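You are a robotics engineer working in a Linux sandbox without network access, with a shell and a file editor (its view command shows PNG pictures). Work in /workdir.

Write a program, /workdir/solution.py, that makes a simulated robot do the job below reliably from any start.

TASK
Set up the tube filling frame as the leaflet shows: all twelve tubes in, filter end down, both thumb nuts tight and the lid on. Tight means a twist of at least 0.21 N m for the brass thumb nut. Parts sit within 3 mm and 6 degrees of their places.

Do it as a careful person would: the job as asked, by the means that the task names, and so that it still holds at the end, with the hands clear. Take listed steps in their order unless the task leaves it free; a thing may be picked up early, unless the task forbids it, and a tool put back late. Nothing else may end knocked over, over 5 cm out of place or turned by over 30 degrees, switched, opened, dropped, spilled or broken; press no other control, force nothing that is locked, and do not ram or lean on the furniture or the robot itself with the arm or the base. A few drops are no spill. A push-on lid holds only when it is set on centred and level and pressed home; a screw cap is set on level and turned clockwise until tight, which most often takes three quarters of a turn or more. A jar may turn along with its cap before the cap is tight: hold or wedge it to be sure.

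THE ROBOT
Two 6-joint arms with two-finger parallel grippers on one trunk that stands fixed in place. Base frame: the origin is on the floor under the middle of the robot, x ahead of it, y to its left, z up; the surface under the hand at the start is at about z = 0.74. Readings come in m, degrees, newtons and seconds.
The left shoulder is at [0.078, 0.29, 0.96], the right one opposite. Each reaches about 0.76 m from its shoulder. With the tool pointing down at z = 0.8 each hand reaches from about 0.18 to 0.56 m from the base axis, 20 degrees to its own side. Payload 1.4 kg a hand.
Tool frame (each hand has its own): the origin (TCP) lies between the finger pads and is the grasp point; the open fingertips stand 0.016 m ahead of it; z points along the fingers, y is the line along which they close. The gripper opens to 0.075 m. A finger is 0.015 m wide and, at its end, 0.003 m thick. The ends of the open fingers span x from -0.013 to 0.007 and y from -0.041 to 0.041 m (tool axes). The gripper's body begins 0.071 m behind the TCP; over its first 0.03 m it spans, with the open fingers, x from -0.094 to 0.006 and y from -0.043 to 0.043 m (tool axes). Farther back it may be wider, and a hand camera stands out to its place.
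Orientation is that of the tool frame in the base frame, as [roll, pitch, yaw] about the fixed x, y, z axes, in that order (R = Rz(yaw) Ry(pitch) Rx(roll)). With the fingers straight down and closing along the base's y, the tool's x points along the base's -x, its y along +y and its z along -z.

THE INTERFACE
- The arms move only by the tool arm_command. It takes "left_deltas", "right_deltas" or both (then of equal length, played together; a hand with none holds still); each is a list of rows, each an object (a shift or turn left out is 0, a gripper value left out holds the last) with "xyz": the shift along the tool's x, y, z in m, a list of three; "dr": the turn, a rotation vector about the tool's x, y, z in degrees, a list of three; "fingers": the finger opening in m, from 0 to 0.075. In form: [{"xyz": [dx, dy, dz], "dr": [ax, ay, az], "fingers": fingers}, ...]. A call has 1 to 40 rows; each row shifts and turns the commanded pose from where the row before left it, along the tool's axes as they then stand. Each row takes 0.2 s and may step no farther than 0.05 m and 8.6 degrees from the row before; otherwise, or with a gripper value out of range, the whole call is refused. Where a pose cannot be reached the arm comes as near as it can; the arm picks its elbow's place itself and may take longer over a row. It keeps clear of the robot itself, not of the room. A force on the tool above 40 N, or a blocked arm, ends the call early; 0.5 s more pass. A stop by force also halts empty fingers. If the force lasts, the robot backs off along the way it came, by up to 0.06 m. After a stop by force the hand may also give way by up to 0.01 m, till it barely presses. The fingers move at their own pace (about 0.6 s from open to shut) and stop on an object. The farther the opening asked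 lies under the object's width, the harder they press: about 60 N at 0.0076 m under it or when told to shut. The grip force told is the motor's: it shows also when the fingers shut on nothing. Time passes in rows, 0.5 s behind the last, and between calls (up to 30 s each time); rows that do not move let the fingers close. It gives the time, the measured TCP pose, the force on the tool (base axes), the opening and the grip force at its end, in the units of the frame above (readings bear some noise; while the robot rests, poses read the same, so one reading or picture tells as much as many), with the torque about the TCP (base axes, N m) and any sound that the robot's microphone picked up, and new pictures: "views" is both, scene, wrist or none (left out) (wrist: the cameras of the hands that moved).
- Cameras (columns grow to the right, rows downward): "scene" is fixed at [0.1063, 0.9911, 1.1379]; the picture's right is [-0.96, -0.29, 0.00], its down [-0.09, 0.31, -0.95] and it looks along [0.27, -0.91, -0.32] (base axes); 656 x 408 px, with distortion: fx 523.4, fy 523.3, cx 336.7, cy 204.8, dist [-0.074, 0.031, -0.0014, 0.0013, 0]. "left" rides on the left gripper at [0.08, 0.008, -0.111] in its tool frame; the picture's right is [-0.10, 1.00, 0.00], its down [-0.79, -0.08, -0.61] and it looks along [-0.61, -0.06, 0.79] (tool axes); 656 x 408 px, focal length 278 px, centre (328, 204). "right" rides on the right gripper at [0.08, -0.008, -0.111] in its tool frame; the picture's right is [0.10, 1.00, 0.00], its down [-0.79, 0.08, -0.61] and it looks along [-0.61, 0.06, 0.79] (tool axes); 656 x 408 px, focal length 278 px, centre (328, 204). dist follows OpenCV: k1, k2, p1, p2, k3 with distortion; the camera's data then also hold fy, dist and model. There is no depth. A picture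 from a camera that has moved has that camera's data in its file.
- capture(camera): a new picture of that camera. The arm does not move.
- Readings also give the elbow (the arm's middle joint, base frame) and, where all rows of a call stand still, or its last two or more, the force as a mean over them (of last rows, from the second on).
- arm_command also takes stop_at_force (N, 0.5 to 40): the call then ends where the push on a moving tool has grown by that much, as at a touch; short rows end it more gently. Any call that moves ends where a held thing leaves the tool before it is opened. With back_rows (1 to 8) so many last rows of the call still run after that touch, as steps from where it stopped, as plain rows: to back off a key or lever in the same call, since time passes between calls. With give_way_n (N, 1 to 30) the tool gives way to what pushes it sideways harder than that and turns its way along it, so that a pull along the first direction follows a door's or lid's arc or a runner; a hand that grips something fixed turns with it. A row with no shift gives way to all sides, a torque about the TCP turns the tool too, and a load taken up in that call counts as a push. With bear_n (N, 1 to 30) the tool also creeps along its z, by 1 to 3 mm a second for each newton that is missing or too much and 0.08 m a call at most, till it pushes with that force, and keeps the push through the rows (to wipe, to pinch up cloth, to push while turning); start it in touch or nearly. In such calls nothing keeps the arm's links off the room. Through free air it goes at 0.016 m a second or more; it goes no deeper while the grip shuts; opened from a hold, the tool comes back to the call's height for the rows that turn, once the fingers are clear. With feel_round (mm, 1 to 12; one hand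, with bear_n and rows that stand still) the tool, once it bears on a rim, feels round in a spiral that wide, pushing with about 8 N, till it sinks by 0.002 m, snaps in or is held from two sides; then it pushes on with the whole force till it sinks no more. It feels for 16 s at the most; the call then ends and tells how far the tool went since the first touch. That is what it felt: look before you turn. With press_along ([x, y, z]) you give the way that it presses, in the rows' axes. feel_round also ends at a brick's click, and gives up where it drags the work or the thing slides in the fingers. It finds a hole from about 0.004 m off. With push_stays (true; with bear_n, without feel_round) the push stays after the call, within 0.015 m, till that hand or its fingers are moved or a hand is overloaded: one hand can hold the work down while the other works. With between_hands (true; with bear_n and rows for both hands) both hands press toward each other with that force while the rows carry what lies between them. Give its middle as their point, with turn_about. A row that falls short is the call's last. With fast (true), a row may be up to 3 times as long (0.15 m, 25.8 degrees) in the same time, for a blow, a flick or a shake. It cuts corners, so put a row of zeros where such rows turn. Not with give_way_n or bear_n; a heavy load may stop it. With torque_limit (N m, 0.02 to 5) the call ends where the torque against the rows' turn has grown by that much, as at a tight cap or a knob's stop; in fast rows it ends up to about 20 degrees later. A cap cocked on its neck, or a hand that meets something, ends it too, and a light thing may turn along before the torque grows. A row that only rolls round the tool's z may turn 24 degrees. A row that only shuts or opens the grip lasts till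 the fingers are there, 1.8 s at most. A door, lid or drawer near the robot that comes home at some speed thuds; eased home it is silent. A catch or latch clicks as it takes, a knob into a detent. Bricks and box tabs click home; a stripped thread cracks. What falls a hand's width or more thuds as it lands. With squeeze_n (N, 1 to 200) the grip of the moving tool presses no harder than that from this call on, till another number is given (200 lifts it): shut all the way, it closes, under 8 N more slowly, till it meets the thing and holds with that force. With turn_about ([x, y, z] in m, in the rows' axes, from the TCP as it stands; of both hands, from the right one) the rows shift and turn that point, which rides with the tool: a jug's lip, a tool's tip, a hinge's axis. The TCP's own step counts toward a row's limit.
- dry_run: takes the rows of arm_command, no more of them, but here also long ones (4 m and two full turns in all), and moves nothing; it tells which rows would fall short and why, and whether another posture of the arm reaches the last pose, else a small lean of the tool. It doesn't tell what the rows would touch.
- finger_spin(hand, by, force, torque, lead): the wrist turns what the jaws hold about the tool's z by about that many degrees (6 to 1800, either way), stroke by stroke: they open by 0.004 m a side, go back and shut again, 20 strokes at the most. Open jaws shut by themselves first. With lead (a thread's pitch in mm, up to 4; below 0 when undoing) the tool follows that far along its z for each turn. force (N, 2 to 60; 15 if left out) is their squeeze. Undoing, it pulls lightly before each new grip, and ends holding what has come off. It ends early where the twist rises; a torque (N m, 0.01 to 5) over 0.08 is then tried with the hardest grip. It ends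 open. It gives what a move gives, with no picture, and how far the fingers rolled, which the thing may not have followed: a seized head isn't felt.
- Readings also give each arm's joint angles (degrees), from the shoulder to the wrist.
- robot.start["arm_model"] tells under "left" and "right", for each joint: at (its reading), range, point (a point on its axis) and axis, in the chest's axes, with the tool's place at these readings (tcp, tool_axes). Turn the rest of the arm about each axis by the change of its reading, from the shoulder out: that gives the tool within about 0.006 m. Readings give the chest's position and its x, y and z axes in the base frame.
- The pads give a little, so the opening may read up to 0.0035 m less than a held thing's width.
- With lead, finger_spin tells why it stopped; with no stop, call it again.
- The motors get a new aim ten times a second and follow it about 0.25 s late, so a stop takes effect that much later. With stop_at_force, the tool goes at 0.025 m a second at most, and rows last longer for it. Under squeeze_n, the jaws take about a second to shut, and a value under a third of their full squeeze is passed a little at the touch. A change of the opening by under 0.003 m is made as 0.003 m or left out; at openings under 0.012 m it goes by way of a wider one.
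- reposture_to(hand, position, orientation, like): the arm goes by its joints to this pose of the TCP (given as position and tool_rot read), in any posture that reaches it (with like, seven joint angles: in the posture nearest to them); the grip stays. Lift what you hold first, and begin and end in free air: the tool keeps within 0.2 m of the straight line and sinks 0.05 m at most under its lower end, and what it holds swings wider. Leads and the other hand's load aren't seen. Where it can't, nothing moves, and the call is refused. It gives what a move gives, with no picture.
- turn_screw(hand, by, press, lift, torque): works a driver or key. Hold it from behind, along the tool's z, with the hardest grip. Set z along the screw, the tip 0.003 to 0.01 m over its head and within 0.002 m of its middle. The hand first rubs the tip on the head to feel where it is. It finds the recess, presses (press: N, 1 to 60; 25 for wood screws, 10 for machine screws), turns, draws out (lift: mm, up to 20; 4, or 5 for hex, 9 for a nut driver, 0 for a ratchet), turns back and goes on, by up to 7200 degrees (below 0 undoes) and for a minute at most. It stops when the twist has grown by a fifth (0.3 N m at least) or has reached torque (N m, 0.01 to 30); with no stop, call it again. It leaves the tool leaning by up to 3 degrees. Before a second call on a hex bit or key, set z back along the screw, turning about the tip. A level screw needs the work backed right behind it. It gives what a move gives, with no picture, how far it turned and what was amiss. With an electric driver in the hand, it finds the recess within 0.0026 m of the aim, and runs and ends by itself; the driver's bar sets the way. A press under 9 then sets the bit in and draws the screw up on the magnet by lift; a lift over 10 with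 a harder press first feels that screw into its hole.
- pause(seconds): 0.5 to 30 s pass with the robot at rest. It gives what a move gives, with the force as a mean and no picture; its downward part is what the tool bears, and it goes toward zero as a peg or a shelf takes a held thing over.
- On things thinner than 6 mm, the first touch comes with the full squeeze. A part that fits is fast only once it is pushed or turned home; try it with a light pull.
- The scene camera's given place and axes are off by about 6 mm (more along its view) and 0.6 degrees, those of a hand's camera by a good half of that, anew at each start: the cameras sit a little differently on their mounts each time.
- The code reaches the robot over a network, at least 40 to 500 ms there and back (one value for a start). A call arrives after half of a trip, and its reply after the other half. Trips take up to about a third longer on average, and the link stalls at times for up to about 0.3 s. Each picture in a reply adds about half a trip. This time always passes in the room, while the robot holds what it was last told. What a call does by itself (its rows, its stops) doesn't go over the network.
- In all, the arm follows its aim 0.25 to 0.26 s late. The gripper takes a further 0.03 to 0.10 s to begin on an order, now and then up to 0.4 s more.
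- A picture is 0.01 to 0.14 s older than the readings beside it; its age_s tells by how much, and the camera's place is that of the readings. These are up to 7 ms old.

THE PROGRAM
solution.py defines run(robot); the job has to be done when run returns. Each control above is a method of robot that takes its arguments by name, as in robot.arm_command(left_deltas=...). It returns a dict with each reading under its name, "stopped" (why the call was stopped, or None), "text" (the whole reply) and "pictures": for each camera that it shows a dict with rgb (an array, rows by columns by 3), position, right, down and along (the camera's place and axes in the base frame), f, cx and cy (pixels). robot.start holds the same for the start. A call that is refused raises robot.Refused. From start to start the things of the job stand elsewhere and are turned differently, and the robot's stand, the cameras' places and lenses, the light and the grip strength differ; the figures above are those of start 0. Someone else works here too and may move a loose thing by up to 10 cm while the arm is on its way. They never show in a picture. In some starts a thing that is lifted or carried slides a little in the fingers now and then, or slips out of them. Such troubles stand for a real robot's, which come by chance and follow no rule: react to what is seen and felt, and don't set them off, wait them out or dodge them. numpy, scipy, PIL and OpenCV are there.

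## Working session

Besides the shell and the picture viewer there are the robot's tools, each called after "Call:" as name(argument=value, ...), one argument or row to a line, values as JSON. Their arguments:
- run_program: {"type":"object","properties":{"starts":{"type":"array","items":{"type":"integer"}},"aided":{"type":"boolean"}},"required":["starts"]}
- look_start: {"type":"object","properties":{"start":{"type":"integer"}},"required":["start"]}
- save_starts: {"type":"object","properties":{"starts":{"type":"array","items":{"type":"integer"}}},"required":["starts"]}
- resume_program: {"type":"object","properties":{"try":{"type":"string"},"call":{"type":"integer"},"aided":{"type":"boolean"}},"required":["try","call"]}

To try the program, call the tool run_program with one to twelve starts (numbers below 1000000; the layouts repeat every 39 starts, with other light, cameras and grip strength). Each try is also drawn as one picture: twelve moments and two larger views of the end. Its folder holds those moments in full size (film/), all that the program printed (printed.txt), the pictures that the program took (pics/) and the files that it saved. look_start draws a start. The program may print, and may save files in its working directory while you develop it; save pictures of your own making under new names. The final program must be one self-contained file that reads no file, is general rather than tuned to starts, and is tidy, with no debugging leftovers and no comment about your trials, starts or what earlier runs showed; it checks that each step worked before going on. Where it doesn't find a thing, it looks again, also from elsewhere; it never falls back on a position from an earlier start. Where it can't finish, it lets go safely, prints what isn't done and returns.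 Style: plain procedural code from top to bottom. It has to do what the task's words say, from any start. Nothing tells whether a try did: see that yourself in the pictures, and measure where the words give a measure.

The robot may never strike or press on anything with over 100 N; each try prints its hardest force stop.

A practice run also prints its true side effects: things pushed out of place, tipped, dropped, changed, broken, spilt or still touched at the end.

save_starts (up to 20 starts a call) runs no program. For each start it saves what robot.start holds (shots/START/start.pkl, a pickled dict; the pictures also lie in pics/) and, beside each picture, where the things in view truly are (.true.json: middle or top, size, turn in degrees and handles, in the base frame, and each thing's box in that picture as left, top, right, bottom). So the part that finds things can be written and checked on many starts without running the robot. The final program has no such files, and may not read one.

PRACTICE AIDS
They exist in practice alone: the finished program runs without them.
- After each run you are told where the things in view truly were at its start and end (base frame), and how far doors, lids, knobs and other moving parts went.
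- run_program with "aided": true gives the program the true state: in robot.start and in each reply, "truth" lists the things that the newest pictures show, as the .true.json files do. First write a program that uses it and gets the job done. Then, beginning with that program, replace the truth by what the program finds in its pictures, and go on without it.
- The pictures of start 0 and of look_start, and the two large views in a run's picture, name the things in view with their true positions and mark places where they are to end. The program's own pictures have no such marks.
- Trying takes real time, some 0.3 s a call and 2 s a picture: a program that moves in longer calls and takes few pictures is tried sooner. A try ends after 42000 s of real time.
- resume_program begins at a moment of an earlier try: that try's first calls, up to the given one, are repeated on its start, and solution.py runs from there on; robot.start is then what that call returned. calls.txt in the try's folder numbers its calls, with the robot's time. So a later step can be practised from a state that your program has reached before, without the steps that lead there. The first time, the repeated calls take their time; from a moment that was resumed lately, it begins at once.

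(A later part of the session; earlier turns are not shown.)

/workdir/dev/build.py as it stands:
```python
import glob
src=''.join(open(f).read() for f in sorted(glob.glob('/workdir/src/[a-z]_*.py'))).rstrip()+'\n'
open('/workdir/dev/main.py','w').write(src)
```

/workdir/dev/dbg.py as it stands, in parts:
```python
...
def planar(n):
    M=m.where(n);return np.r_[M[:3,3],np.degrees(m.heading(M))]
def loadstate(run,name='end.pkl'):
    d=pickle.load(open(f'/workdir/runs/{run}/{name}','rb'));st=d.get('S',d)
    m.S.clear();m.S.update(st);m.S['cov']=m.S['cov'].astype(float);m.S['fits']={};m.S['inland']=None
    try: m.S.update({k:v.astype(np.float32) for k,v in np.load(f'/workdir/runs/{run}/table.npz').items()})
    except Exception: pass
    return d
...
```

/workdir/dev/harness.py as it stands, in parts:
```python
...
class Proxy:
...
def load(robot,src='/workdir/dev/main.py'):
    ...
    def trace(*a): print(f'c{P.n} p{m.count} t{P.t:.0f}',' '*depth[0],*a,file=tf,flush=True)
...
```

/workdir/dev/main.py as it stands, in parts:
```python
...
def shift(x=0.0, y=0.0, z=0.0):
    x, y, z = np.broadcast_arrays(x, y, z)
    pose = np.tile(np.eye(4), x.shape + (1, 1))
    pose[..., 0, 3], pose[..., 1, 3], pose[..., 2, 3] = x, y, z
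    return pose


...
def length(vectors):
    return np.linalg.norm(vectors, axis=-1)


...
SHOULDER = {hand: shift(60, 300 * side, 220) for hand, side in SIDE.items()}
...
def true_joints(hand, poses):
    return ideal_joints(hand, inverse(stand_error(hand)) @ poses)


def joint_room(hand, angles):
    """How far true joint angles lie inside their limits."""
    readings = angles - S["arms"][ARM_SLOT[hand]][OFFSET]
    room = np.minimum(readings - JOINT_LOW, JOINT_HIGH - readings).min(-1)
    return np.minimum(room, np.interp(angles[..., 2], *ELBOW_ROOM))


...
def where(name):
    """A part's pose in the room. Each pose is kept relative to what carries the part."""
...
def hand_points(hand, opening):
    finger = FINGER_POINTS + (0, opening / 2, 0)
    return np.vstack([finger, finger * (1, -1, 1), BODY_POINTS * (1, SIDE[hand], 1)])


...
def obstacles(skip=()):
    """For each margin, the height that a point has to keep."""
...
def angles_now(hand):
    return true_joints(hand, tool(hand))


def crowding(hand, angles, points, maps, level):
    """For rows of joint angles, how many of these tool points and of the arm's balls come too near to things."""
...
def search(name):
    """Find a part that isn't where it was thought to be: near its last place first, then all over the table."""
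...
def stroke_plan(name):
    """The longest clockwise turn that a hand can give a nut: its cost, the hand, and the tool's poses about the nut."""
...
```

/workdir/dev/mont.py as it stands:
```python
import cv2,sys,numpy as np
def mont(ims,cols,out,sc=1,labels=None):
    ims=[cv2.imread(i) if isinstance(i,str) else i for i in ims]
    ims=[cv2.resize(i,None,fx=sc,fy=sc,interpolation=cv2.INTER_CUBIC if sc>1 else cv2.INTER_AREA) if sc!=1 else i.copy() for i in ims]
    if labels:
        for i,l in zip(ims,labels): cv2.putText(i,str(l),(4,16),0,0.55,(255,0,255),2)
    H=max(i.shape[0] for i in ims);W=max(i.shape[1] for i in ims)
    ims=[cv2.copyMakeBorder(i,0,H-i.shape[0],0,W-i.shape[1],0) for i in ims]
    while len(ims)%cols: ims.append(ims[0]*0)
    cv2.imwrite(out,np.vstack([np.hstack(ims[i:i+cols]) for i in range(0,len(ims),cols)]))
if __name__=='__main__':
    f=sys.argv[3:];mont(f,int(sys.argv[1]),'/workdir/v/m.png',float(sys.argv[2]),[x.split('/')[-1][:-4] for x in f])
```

```bash
cd /workdir; cat > dev/t53.py <<'E'
"""torque of the strokes, with the nut's true yaw"""
import sys,pickle,numpy as np
def calls(run):
    f=open(f'/workdir/runs/{run}/log.pkl','rb')
    while 1:
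        try: yield pickle.load(f)
        except Exception: return
if __name__=='__main__':
  for run in sys.argv[1:]:
    C=list(calls(run));out=[];last=None
    for i,c in enumerate(C):
        if 'torque_limit' in c['args']:
            h='left' if 'left_deltas' in c['args'] else 'right';r=c['reply'];p=C[i-1]['reply'];n=len(c['args'][h+'_deltas'])
            tr=None
            for d in C[i+1:i+6]:
                if d['args'].get('views')=='wrist':
                    ts=[t for t in d['reply'].get('truth') or [] if 'nut' in t['name'] and np.hypot(*(np.array(t['centre'][:2])-r[h+'_position'][:2]))<.03]
                    tr=ts[0] if ts else None;break
            out.append(f"{'F' if C[i-1]['args'].get('squeeze_n')==200 else ''}[g{p[h+'_finger_force']:.0f} T{p[h+'_torque'][2]:.2f}>{r[h+'_torque'][2]:.2f}{'!' if r['stopped'] else ''}"+(f" y{tr['yaw']:.0f} z{tr['centre'][2]*1000:.0f}" if tr else '')+']')
    print(run);L=[];
    for k,o in enumerate(out):
        if any(x[0]=='F' for x in out[k:k+4]): L.append(o)
        elif L: print('   ',' '.join(L));L=[]
    print('   ',' '.join(L))
E
python3 dev/t53.py $(cd runs; ls -d 037* | grep -v "215\|232")
```

```text
037_start199
    [g17 T-0.01>0.09] [g16 T-0.07>0.20] [g16 T-0.07>0.28] F[g59 T-0.07>0.01!] F[g58 T-0.09>0.03!]
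    [g17 T-0.02>0.07] [g17 T-0.05>0.08] [g16 T-0.03>0.25] F[g59 T0.01>0.05!] F[g59 T-0.04>-0.13!]
037_start207
    [g17 T-0.06>0.06] [g16 T-0.05>0.09] [g16 T-0.02>0.22] F[g59 T-0.05>-0.01!] F[g58 T-0.03>0.05!]
    [g16 T-0.05>0.08] [g16 T-0.10>0.15] [g16 T-0.08>0.18] F[g58 T-0.08>0.06!] F[g58 T-0.05>-0.05!]
037_start217
    [g16 T-0.05>0.04] [g16 T0.01>0.07] [g16 T-0.04>0.21] F[g53 T-0.02>-0.03!] F[g53 T-0.04>0.00!]
037_start220
    [g17 T-0.01>0.07] [g17 T-0.05>0.05] [g17 T-0.06>0.17] F[g58 T-0.03>0.02!] F[g58 T0.01>-0.07!]
    [g16 T-0.04>0.05] [g17 T0.01>0.10] [g17 T-0.03>0.28] F[g58 T0.07>0.04!] F[g58 T-0.04>0.07!]
037_start221
    [g16 T-0.06>0.09] [g16 T-0.06>0.11] [g17 T-0.06>0.27] F[g58 T-0.03>0.01!] F[g58 T0.00>0.01!]
    [g17 T-0.04>0.11] [g17 T-0.06>0.06] [g17 T-0.05>0.22] F[g58 T-0.04>-0.03!] F[g58 T-0.06>-0.01!]
037_start224
    [g16 T0.00>0.07] [g16 T0.00>0.04] [g16 T-0.04>0.23] F[g54 T-0.05>0.03!] F[g54 T-0.13>0.07!]
    [g16 T0.00>0.04] [g16 T-0.01>0.07] [g16 T-0.02>0.22] F[g54 T0.05>0.51]
    [g54 T0.52>0.52] [g54 T0.52>0.45] [g54 T0.45>0.45] F[g54 T0.04>0.10!] F[g55 T-0.17>0.12!]
037_start226
    [g19 T-0.05>0.08] [g19 T-0.04>0.05] [g18 T-0.06>0.18] F[g50 T-0.02>0.08!] F[g50 T0.03>0.41]
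    [g50 T0.39>0.32] [g50 T0.32>0.52] [g50 T0.52>0.40] F[g50 T0.02>-0.15!] F[g50 T-0.03>0.04!]
    [g19 T-0.04>0.06] [g17 T-0.02>0.15] [g18 T0.01>0.21] F[g50 T-0.05>0.04!] F[g50 T-0.10>0.07!]
037_start228
    [g16 T-0.03>0.08] [g18 T-0.03>0.07] [g16 T-0.07>0.21] F[g60 T-0.08>-0.05!] F[g60 T-0.02>0.03!]
037_start230
    [g16 T-0.06>0.06] [g16 T-0.05>0.08] [g16 T-0.03>0.17] F[g55 T-0.05>-0.06!] F[g55 T-0.10>0.03!]
    [g17 T-0.06>0.06] [g16 T-0.06>0.07] [g16 T-0.05>0.23] F[g55 T-0.01>0.00!] F[g55 T-0.04>-0.01!]
037_start231
    [g16 T0.00>0.04] [g16 T0.06>0.05] [g16 T-0.03>0.20] F[g54 T0.00>0.04!] F[g54 T-0.03>-0.09!]
```

```bash
cd /workdir/dev; cat > t54.py <<'E'
import sys,re
from t53 import *
for run in sys.argv[1:]:
    C=list(calls(run));out=[];first=1
    for i,c in enumerate(C):
        if 'torque_limit' in c['args'] and c['reply']['stopped']:
            h='left' if 'left_deltas' in c['args'] else 'right';r=c['reply'];p=C[i-1]['reply']
            if first and run==sys.argv[1]: print(r['stopped'],[l for l in r['text'].split('\n') if 'stop' in l]);first=0
            k=int(re.search(r'row (\d+)',r['stopped'])[1]);cmd=sum(x['dr'][2] for x in c['args'][h+'_deltas'][:k])
            out.append(f"row{k} cmd{cmd:.0f} got{(p[h+'_tool_rot'][2]-r[h+'_tool_rot'][2]+180)%360-180:.1f} t{r['time_s']-p['time_s']:.1f} "+' '.join(re.findall(r'\d\.\d+',r['stopped'])))
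    print(run[-3:],' | '.join(out))
E
python3 t54.py $(cd ../runs; ls -d 037* | grep -v "215\|232")
```

```text
stopped in row 10 (right hand): the torque grew by the amount asked; the commanded pose is now the measured one ['stops so far: 1, the hardest at 40 N', 'stopped in row 10 (right hand): the torque grew by the amount asked; the commanded pose is now the measured one']
199 row10 cmd10 got6.0 t3.5  | row3 cmd3 got0.1 t1.7  | row4 cmd4 got0.2 t1.5  | row10 cmd10 got6.2 t4.8 
207 row6 cmd6 got2.3 t2.4  | row7 cmd7 got3.3 t2.9  | row23 cmd23 got18.5 t8.3  | row6 cmd6 got0.9 t2.0 
217 row13 cmd13 got8.0 t5.1  | row4 cmd4 got0.3 t1.9 
220 row4 cmd4 got0.7 t1.8  | row11 cmd11 got5.9 t3.7  | row10 cmd10 got5.8 t3.8  | row4 cmd4 got0.3 t1.9 
221 row24 cmd23 got18.7 t8.4  | row10 cmd10 got5.7 t3.6  | row14 cmd14 got9.0 t5.7  | row5 cmd5 got0.5 t2.0 
224 row12 cmd12 got7.1 t5.2  | row5 cmd5 got0.6 t2.1  | row5 cmd5 got0.6 t2.2  | row4 cmd4 got0.2 t1.9 
226 row16 cmd16 got11.4 t6.6  | row13 cmd13 got7.3 t5.2  | row4 cmd4 got0.5 t1.9  | row19 cmd18 got15.1 t8.9  | row7 cmd7 got3.4 t3.8 
228 row9 cmd9 got4.7 t3.4  | row4 cmd4 got0.4 t1.7 
230 row12 cmd12 got6.9 t4.2  | row4 cmd4 got0.5 t1.5  | row5 cmd5 got0.8 t1.6  | row4 cmd4 got0.5 t1.5 
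231 row9 cmd9 got4.7 t3.3  | row12 cmd12 got6.9 t4.3 
```

```bash
cd /workdir/dev; tail -12 ../runs/037_start231/trace.txt | cut -c1-150 | head -7; cat > t55.py <<'E'
import build
from dbg import *
for run in ['037_start231','037_start228','037_start217']:
    loadstate(run);n='nut 2';c,h,T=m.stroke_plan(n);print(run,planar(n),c,h,0 if T is None else len(T))
    if h:
        P=m.shift(*m.where(n)[:3,3])@T;A=m.true_joints(h,P);print(np.degrees(A[[0,len(A)//2,-1]]),np.degrees(m.angles_now(h)))
        for z in (0,12,30,50,80): Q=m.shift(0,0,z)@P[0];a=m.true_joints(h,Q);print(z,np.degrees(a),np.degrees(m.joint_room(h,a)),[m.crowding(h,a[None],m.hand_points(h,39),m.obstacles(),l)[0] for l in (0,1,2)])
E
python3 t55.py
```

```text
c742 p258 t1575   recover
c744 p258 t1580   tighten nut 2
c744 p258 t1580    RAISE the left arm can't reach there
c744 p258 t1580   PRINT Trying again: the left arm can't reach there
c744 p258 t1580   recover
c746 p258 t1583   tighten nut 2
c746 p258 t1583    RAISE the left arm can't reach there
037_start231 [469.51 103.1  142.7   86.53] 0.9692307692307693 left 39
[[-23.46  44.33  57.99  78.81  -7.76 -92.86]
 [-25.66  46.9   53.67  72.15   0.25  -0.07]
 [-27.87  44.32  57.96  78.81   8.27  92.79]] [  3.01 -21.97 130.05  37.47  11.2   15.7 ]
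0 [-23.46  44.33  57.99  78.81  -7.76 -92.86] 3.0046625273169245 [np.int64(2), np.int64(73), np.int64(124)]
12 [-23.45  44.57  54.84  81.71  -7.76 -92.85] 0.09808952421700716 [np.int64(0), np.int64(36), np.int64(76)]
30 [-23.44  45.38  49.3   86.44  -7.76 -92.84] -4.626069697316788 [np.int64(0), np.int64(0), np.int64(20)]
50 [-23.43  47.23  41.38  92.51  -7.76 -92.83] -10.698766070795257 [np.int64(0), np.int64(0), np.int64(0)]
80 [-23.42  57.84  13.43 109.85  -7.76 -92.82] -28.036691236877758 [np.int64(0), np.int64(0), np.int64(0)]
037_start228 [524.69 134.97 142.61   6.3 ] 1.4344827586206899 left 29
[[-20.6   55.05  36.96  83.12 -14.82 -70.38]
 [-19.81  47.15  51.91  65.38   0.2   -0.34]
 [-19.02  54.9   37.25  82.82  15.34  69.78]] [-37.34  18.3   90.02  71.77   0.31 -88.19]
0 [-20.6   55.05  36.96  83.12 -14.82 -70.38] 3.761907643222762 [np.int64(0), np.int64(67), np.int64(120)]
12 [-20.59  56.94  30.55  87.62 -14.82 -70.37] -0.7436419979121986 [np.int64(0), np.int64(32), np.int64(76)]
30 [-20.58  63.35  12.69  99.08 -14.82 -70.36] -12.201313053346482 [np.int64(0), np.int64(0), np.int64(8)]
50 [-20.57  61.42   8.45 105.24 -14.82 -70.35] -18.364601342882676 [np.int64(0), np.int64(0), np.int64(0)]
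80 [-20.55  58.65   1.46 115.   -14.81 -70.33] -28.12418826220371 [np.int64(0), np.int64(0), np.int64(0)]
037_start217 [636.67  88.9  143.14 -43.37] inf None 0
```

```bash
cd /workdir/dev; cat > t56.py <<'E'
"""pushes per seated part, with the tool's tilt and reach"""
import sys,re,pickle
from dbg import *
from t53 import calls
for run in sys.argv[1:]:
    C={c['n']:c['reply'] for c in calls(run)};out=[];cur=None
    for l in open(f'/workdir/runs/{run}/trace.txt'):
        w=l.split()
        if len(w)<5: continue
        if w[3]=='thread':
            r=C[int(w[0][1:])];h=w[4];R=m.Rotation.from_euler('xyz',r[h+'_tool_rot'],degrees=True).as_matrix();p=np.array(r[h+'_position'])*1000
            cur=[w[5][0]+h[0].upper()*(w[5]!='tube'),0,round(np.degrees(np.arccos(-R[2,2]))),round(m.length(p[:2]-m.SHOULDER[h][:2,3]))];out.append(cur)
        if w[3]=='err' and cur: cur[1]+=.5
    print(run[-3:],' '.join(f'{a}{int(n)}({t},{d})' for a,n,t,d in out))
E
python3 t56.py $(cd ../runs; ls -d 037*)
```

```text
199 pL1(23,377) bL1(4,410) t4(19,464) t1(20,443) t2(16,448) t1(19,425) t1(16,430) t1(20,411) t5(16,411) t9(20,393) t4(19,387) t1(20,381) t1(17,378) t1(17,362) sR1(17,411) sL1(52,340) tR1(26,489) nR2(7,419) nR1(37,572) lR1(28,486)
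207 pL1(18,468) bL1(27,517) t1(34,585) t1(34,570) t3(28,558) t3(27,544) t1(27,536) t2(21,522) t1(22,511) t1(14,498) t2(15,490) t3(16,473) t1(15,468) t1(13,454) sL2(18,426) sL2(56,612) tR1(19,433) nR2(7,408) nR1(29,478) lR1(12,427)
215 pL2(21,422) bL1(22,455) t2(26,550) t1(26,547) t1(25,521) t1(24,517) t2(18,492) t1(18,494) t1(18,462) t2(18,464) t1(18,436) t1(18,436) t1(18,409) t1(18,409) sL1(33,359) sL2(43,583) tL6(22,475) nL1(13,361)
217 pL1(18,455) bL1(18,484) t1(34,574) t2(29,565) t1(28,549) t3(21,538) t1(23,525) t1(22,514) t2(16,503) t1(15,487) t1(15,477) t1(15,463) t1(15,452) t1(16,437) sR1(40,509) sL1(50,604) tR1(44,570) nR1(29,511) nL1(49,605)
220 pL1(11,399) bL1(30,401) t1(18,459) t1(18,447) t1(18,440) t1(18,432) t1(17,426) t1(18,420) t12(18,410) t4(53,404) t3(19,411) t1(18,401) t1(18,393) t1(18,389) t1(18,376) sR1(20,433) sL1(42,372) tR1(27,521) nR1(8,431) nL1(33,372) lR1(29,517)
221 pL1(37,375) bL1(3,381) t1(13,413) t1(13,402) t2(11,393) t1(12,388) t1(11,384) t1(12,384) t2(11,380) t1(12,373) t1(11,365) t1(11,361) t2(11,354) t1(12,355) sR1(18,426) sL1(26,367) tR1(45,534) nR1(18,425) nR1(48,633) lR1(28,530)
224 pR1(4,376) bL1(19,467) t2(19,525) t2(20,513) t1(22,507) t2(16,489) t1(15,485) t1(12,466) t1(15,464) t2(16,447) t2(15,444) t4(15,423) t1(15,424) t1(16,404) sL1(18,380) sL2(38,551) tR1(12,410) nR1(13,340) nL1(8,384) lR1(5,404)
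226 pL1(21,486) bL1(21,508) t1(34,581) t1(34,562) t2(34,560) t1(27,544) t1(26,542) t2(26,521) t1(25,520) t1(19,505) t1(18,501) t1(18,487) t1(20,484) t2(19,469) sR1(18,400) sR1(48,522) tR1(43,455) nR1(7,402) nR1(28,521) lR1(12,452)
228 pL1(12,391) bL1(11,429) t1(18,479) t1(18,461) t1(17,457) t1(18,443) t1(18,441) t1(18,423) t2(18,417) t1(18,407) t2(17,401) t1(18,396) t1(18,384) t1(18,368) sL1(22,495) sR1(42,436) tR1(45,513) nR1(11,434) nL1(32,494)
230 pL1(21,417) bL1(5,419) t1(20,453) t1(20,442) t1(20,433) t1(19,428) t1(18,426) t1(20,421) t1(19,415) t2(20,417) t1(20,406) t1(20,397) t1(20,391) t2(20,387) sR1(22,361) sR1(42,568) tR1(13,471) nR1(12,366) nR1(42,572) lR1(18,470)
231 pR3(43,474) bL1(28,487) t2(28,549) t2(21,532) t1(21,532) t1(21,516) t1(21,513) t2(22,501) t1(13,495) t2(13,488) t1(13,480) t1(15,476) t1(13,464) t1(14,452) sR1(20,426) sR1(40,564) tR1(25,492) nR1(9,426) nR1(40,567)
232 pL1(16,463) bL1(17,484) t1(27,558) t1(29,542) t1(28,538) t1(21,519) t4(21,517) t1(15,499) t1(21,500) t2(14,482) t1(14,478) t1(14,467) t2(14,463) t2(15,442) sR2(18,352) sR1(19,479)
```

```bash
cd /workdir; awk '/c4[0-9][0-9] |c5[0-3][0-9] /' runs/037_start220/trace.txt | grep -v "watch_over" | sed -n '8,200p' | cut -c1-130 | awk 'NR<16 || /err|RAISE|pick|thread|put_/' | head -60; grep -n "err tray" runs/037_start215/trace.txt | cut -c1-120
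```

```text
c412 p137 t841      see l 14 bad: nut1 nut2 tray  held tube 6 ok [421.5 128.3  56.4]
c415 p138 t844      see l 15 bad: nut1 tray  held tube 6 ok [425.3 127.6  58. ]
c415 p138 t844      err tube [0.5 0.7 4. ] side 0.8 top 4.0 F [-4.3 -0.6 -1.6]
c416 p139 t847      see l 14 bad: nut1 nut2 tray  held tube 6 ok [426.5 126.4  51.2]
c417 p140 t847       see r 15 bad: block pad t1  held tube 6 ok [425.9 126.9  51.8]
c417 p140 t847      err tube [ 0.9  0.2 -2.3] side 0.9 top -2.3 F [-3.1  0.2 10.8]
c420 p141 t851      see l 16 bad:   held tube 6 ok [422.7 126.7  56.2]
c421 p142 t851       see r 17 bad: t6  held tube 6 BAD [422.8 126.8  56.2]
c423 p143 t853      see l 16 bad:   held tube 6 ok [423.9 128.   56.6]
c423 p143 t853      err tube [-1.8 -0.   2.5] side 1.8 top 2.5 F [ 0.  -1.  -2.9]
c424 p144 t856      see l 16 bad:   held tube 6 ok [428.1 125.   50.3]
c425 p145 t856       see r 11 bad: block pad t1 t11 t5 t7 t9  held tube 6 ok [424.9 127.6  52.8]
c425 p145 t856      err tube [ 1.9  0.4 -1.1] side 2.0 top -1.1 F [-1.7 -0.6  8.7]
c428 p146 t861      see l 13 bad: nut1 nut2 tray  held tube 6 ok [419.  130.   56.5]
c429 p147 t863       see r 10 bad: block pad t1 t11 t3 t5 t6 t9  held tube 6 BAD [418.6 129.8  56.5]
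c431 p148 t865      err tube [-0.2 -0.6  3.1] side 0.6 top 3.1 F [5.4 0.5 0.2]
c433 p150 t868      err tube [ 4.7 -0.9 -9.8] side 4.7 top -9.8 F [ 0.2 -0.5  2.3]
c440 p153 t876      err tube [-2.5  0.5  2.7] side 2.6 top 2.7 F [ 3.7 -0.6 -0.4]
c442 p155 t878      err tube [-2.4  0.3 -3.9] side 2.4 top -3.9 F [-1.4 -0.1  7.8]
c456 p159 t891      err tube [-1.3 -1.2  3.7] side 1.8 top 3.7 F [-3.2  1.3 -0.5]
c458 p161 t894      err tube [-1.5 -1.8 -3.6] side 2.3 top -3.6 F [-2.1  0.5  9. ]
c465 p164 t902      err tube [0.4 0.8 3.8] side 0.9 top 3.8 F [ 1.9  0.2 -1.2]
c467 p166 t905      err tube [ 2.8  0.6 -3.5] side 2.8 top -3.5 F [-4.  -0.4  6.7]
c474 p169 t913      err tube [-2.   0.6  2.7] side 2.0 top 2.7 F [ 4.   0.2 -0.8]
c476 p171 t916      err tube [ 3.9 -0.1 -3.4] side 3.9 top -3.4 F [-2.1 -0.2  7.2]
c481 p173 t921      err tube [-2.  -0.3  2.5] side 2.1 top 2.5 F [ 4.2  0.2 -1.4]
c483 p175 t924      err tube [ 4.  -0.6 -3.7] side 4.0 top -3.7 F [-0.4 -1.1  3.7]
c488 p177 t929      err tube [-2.9  1.4  2.2] side 3.3 top 2.2 F [ 4.1 -0.5 -1.5]
c490 p179 t932      err tube [ 3.4  1.7 -3. ] side 3.8 top -3.0 F [-2.  -0.6  6.4]
c491 p179 t935     RAISE the tube doesn't go onto its place
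c493 p179 t938   put_in_frame left tube 6
c495 p180 t943    thread left tube 6 <-42,14,0>
c502 p183 t948      err tube [-1.5  0.2  3.6] side 1.5 top 3.6 F [ 2.8 -0.2 -1.2]
c504 p185 t951      err tube [ 4.   1.3 -2.5] side 4.2 top -2.5 F [-1.6  0.   7. ]
c523 p190 t971      err tube [-2.2  0.9  4. ] side 2.3 top 4.0 F [-1.1  0.8  1.8]
c525 p192 t974      err tube [ 3.6 -0.1 -2.6] side 3.6 top -2.6 F [-0.7  0.1  7.5]
c537 p196 t986      err tube [-2.   1.2  3.3] side 2.4 top 3.3 F [-3.4 -0.1  1.7]
c539 p198 t992      err tube [ 1.2  0.7 -1.6] side 1.4 top -1.6 F [-1.7 -0.5  2.9]
459:c635 p224 t1222      err tray [ 0.6 -0.3  4.1] side 0.7 top 4.8 F [ 5.7  0.1 -2.9]
463:c637 p226 t1226      err tray [-0.   0.4  0.9] side 0.6 top 1.3 F [-2.8 -0.4 15.5]
468:c645 p229 t1235      err tray [ 0.2 -0.5  2.6] side 0.6 top 2.8 F [ 4.2 -0.9 -1.5]
472:c647 p231 t1239      err tray [0.1 0.9 0.9] side 0.9 top 1.3 F [-6.7  0.1 16.3]
478:c659 p235 t1254      err tray [ 0.6 -0.2  4. ] side 0.7 top 4.0 F [ 2.  -0.1 -3.7]
482:c661 p237 t1258      err tray [  0.2  -0.8 -10. ] side 1.3 top 1.2 F [-6.5 -0.4 -1.3]
487:c667 p240 t1267      err tray [-0.6  0.4  3. ] side 1.0 top 3.7 F [ 4.3 -0.9 -4.8]
491:c669 p242 t1271      err tray [0.3 1.1 0.7] side 1.3 top 1.0 F [-3.2  0.4 16.8]
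495:c674 p244 t1276      err tray [ 0.5 -0.4  3.4] side 0.7 top 4.1 F [ 4.   0.2 -3.8]
499:c676 p246 t1280      err tray [0.9 0.5 0.7] side 1.1 top 1.1 F [-5.2  1.3 19.6]
506:c693 p251 t1303      err tray [ 2.3 -1.4  6.7] side 2.8 top 7.3 F [ 1.6  1.  -3.7]
510:c695 p253 t1307      err tray [  0.4  -2.  -14.4] side 2.4 top -14.2 F [ 1.  -0.1 -2.4]
511:c695 p253 t1307     err tray [  0.4  -2.  -14.4] side 2.4 top -14.2 F [ 1.  -0.1 -2.4]
```

```bash
cd /workdir; wc -l src/*.py; cat solution.py
```

```text
   335 src/a_core.py
   492 src/b_see.py
   220 src/c_space.py
   199 src/d_move.py
   365 src/e_plan.py
   144 src/f_watch.py
   338 src/g_job.py
    99 src/h_end.py
  2192 total
import sys;sys.path.insert(0,'/workdir/dev')
import harness
def run(robot):
    harness.job(robot)
```

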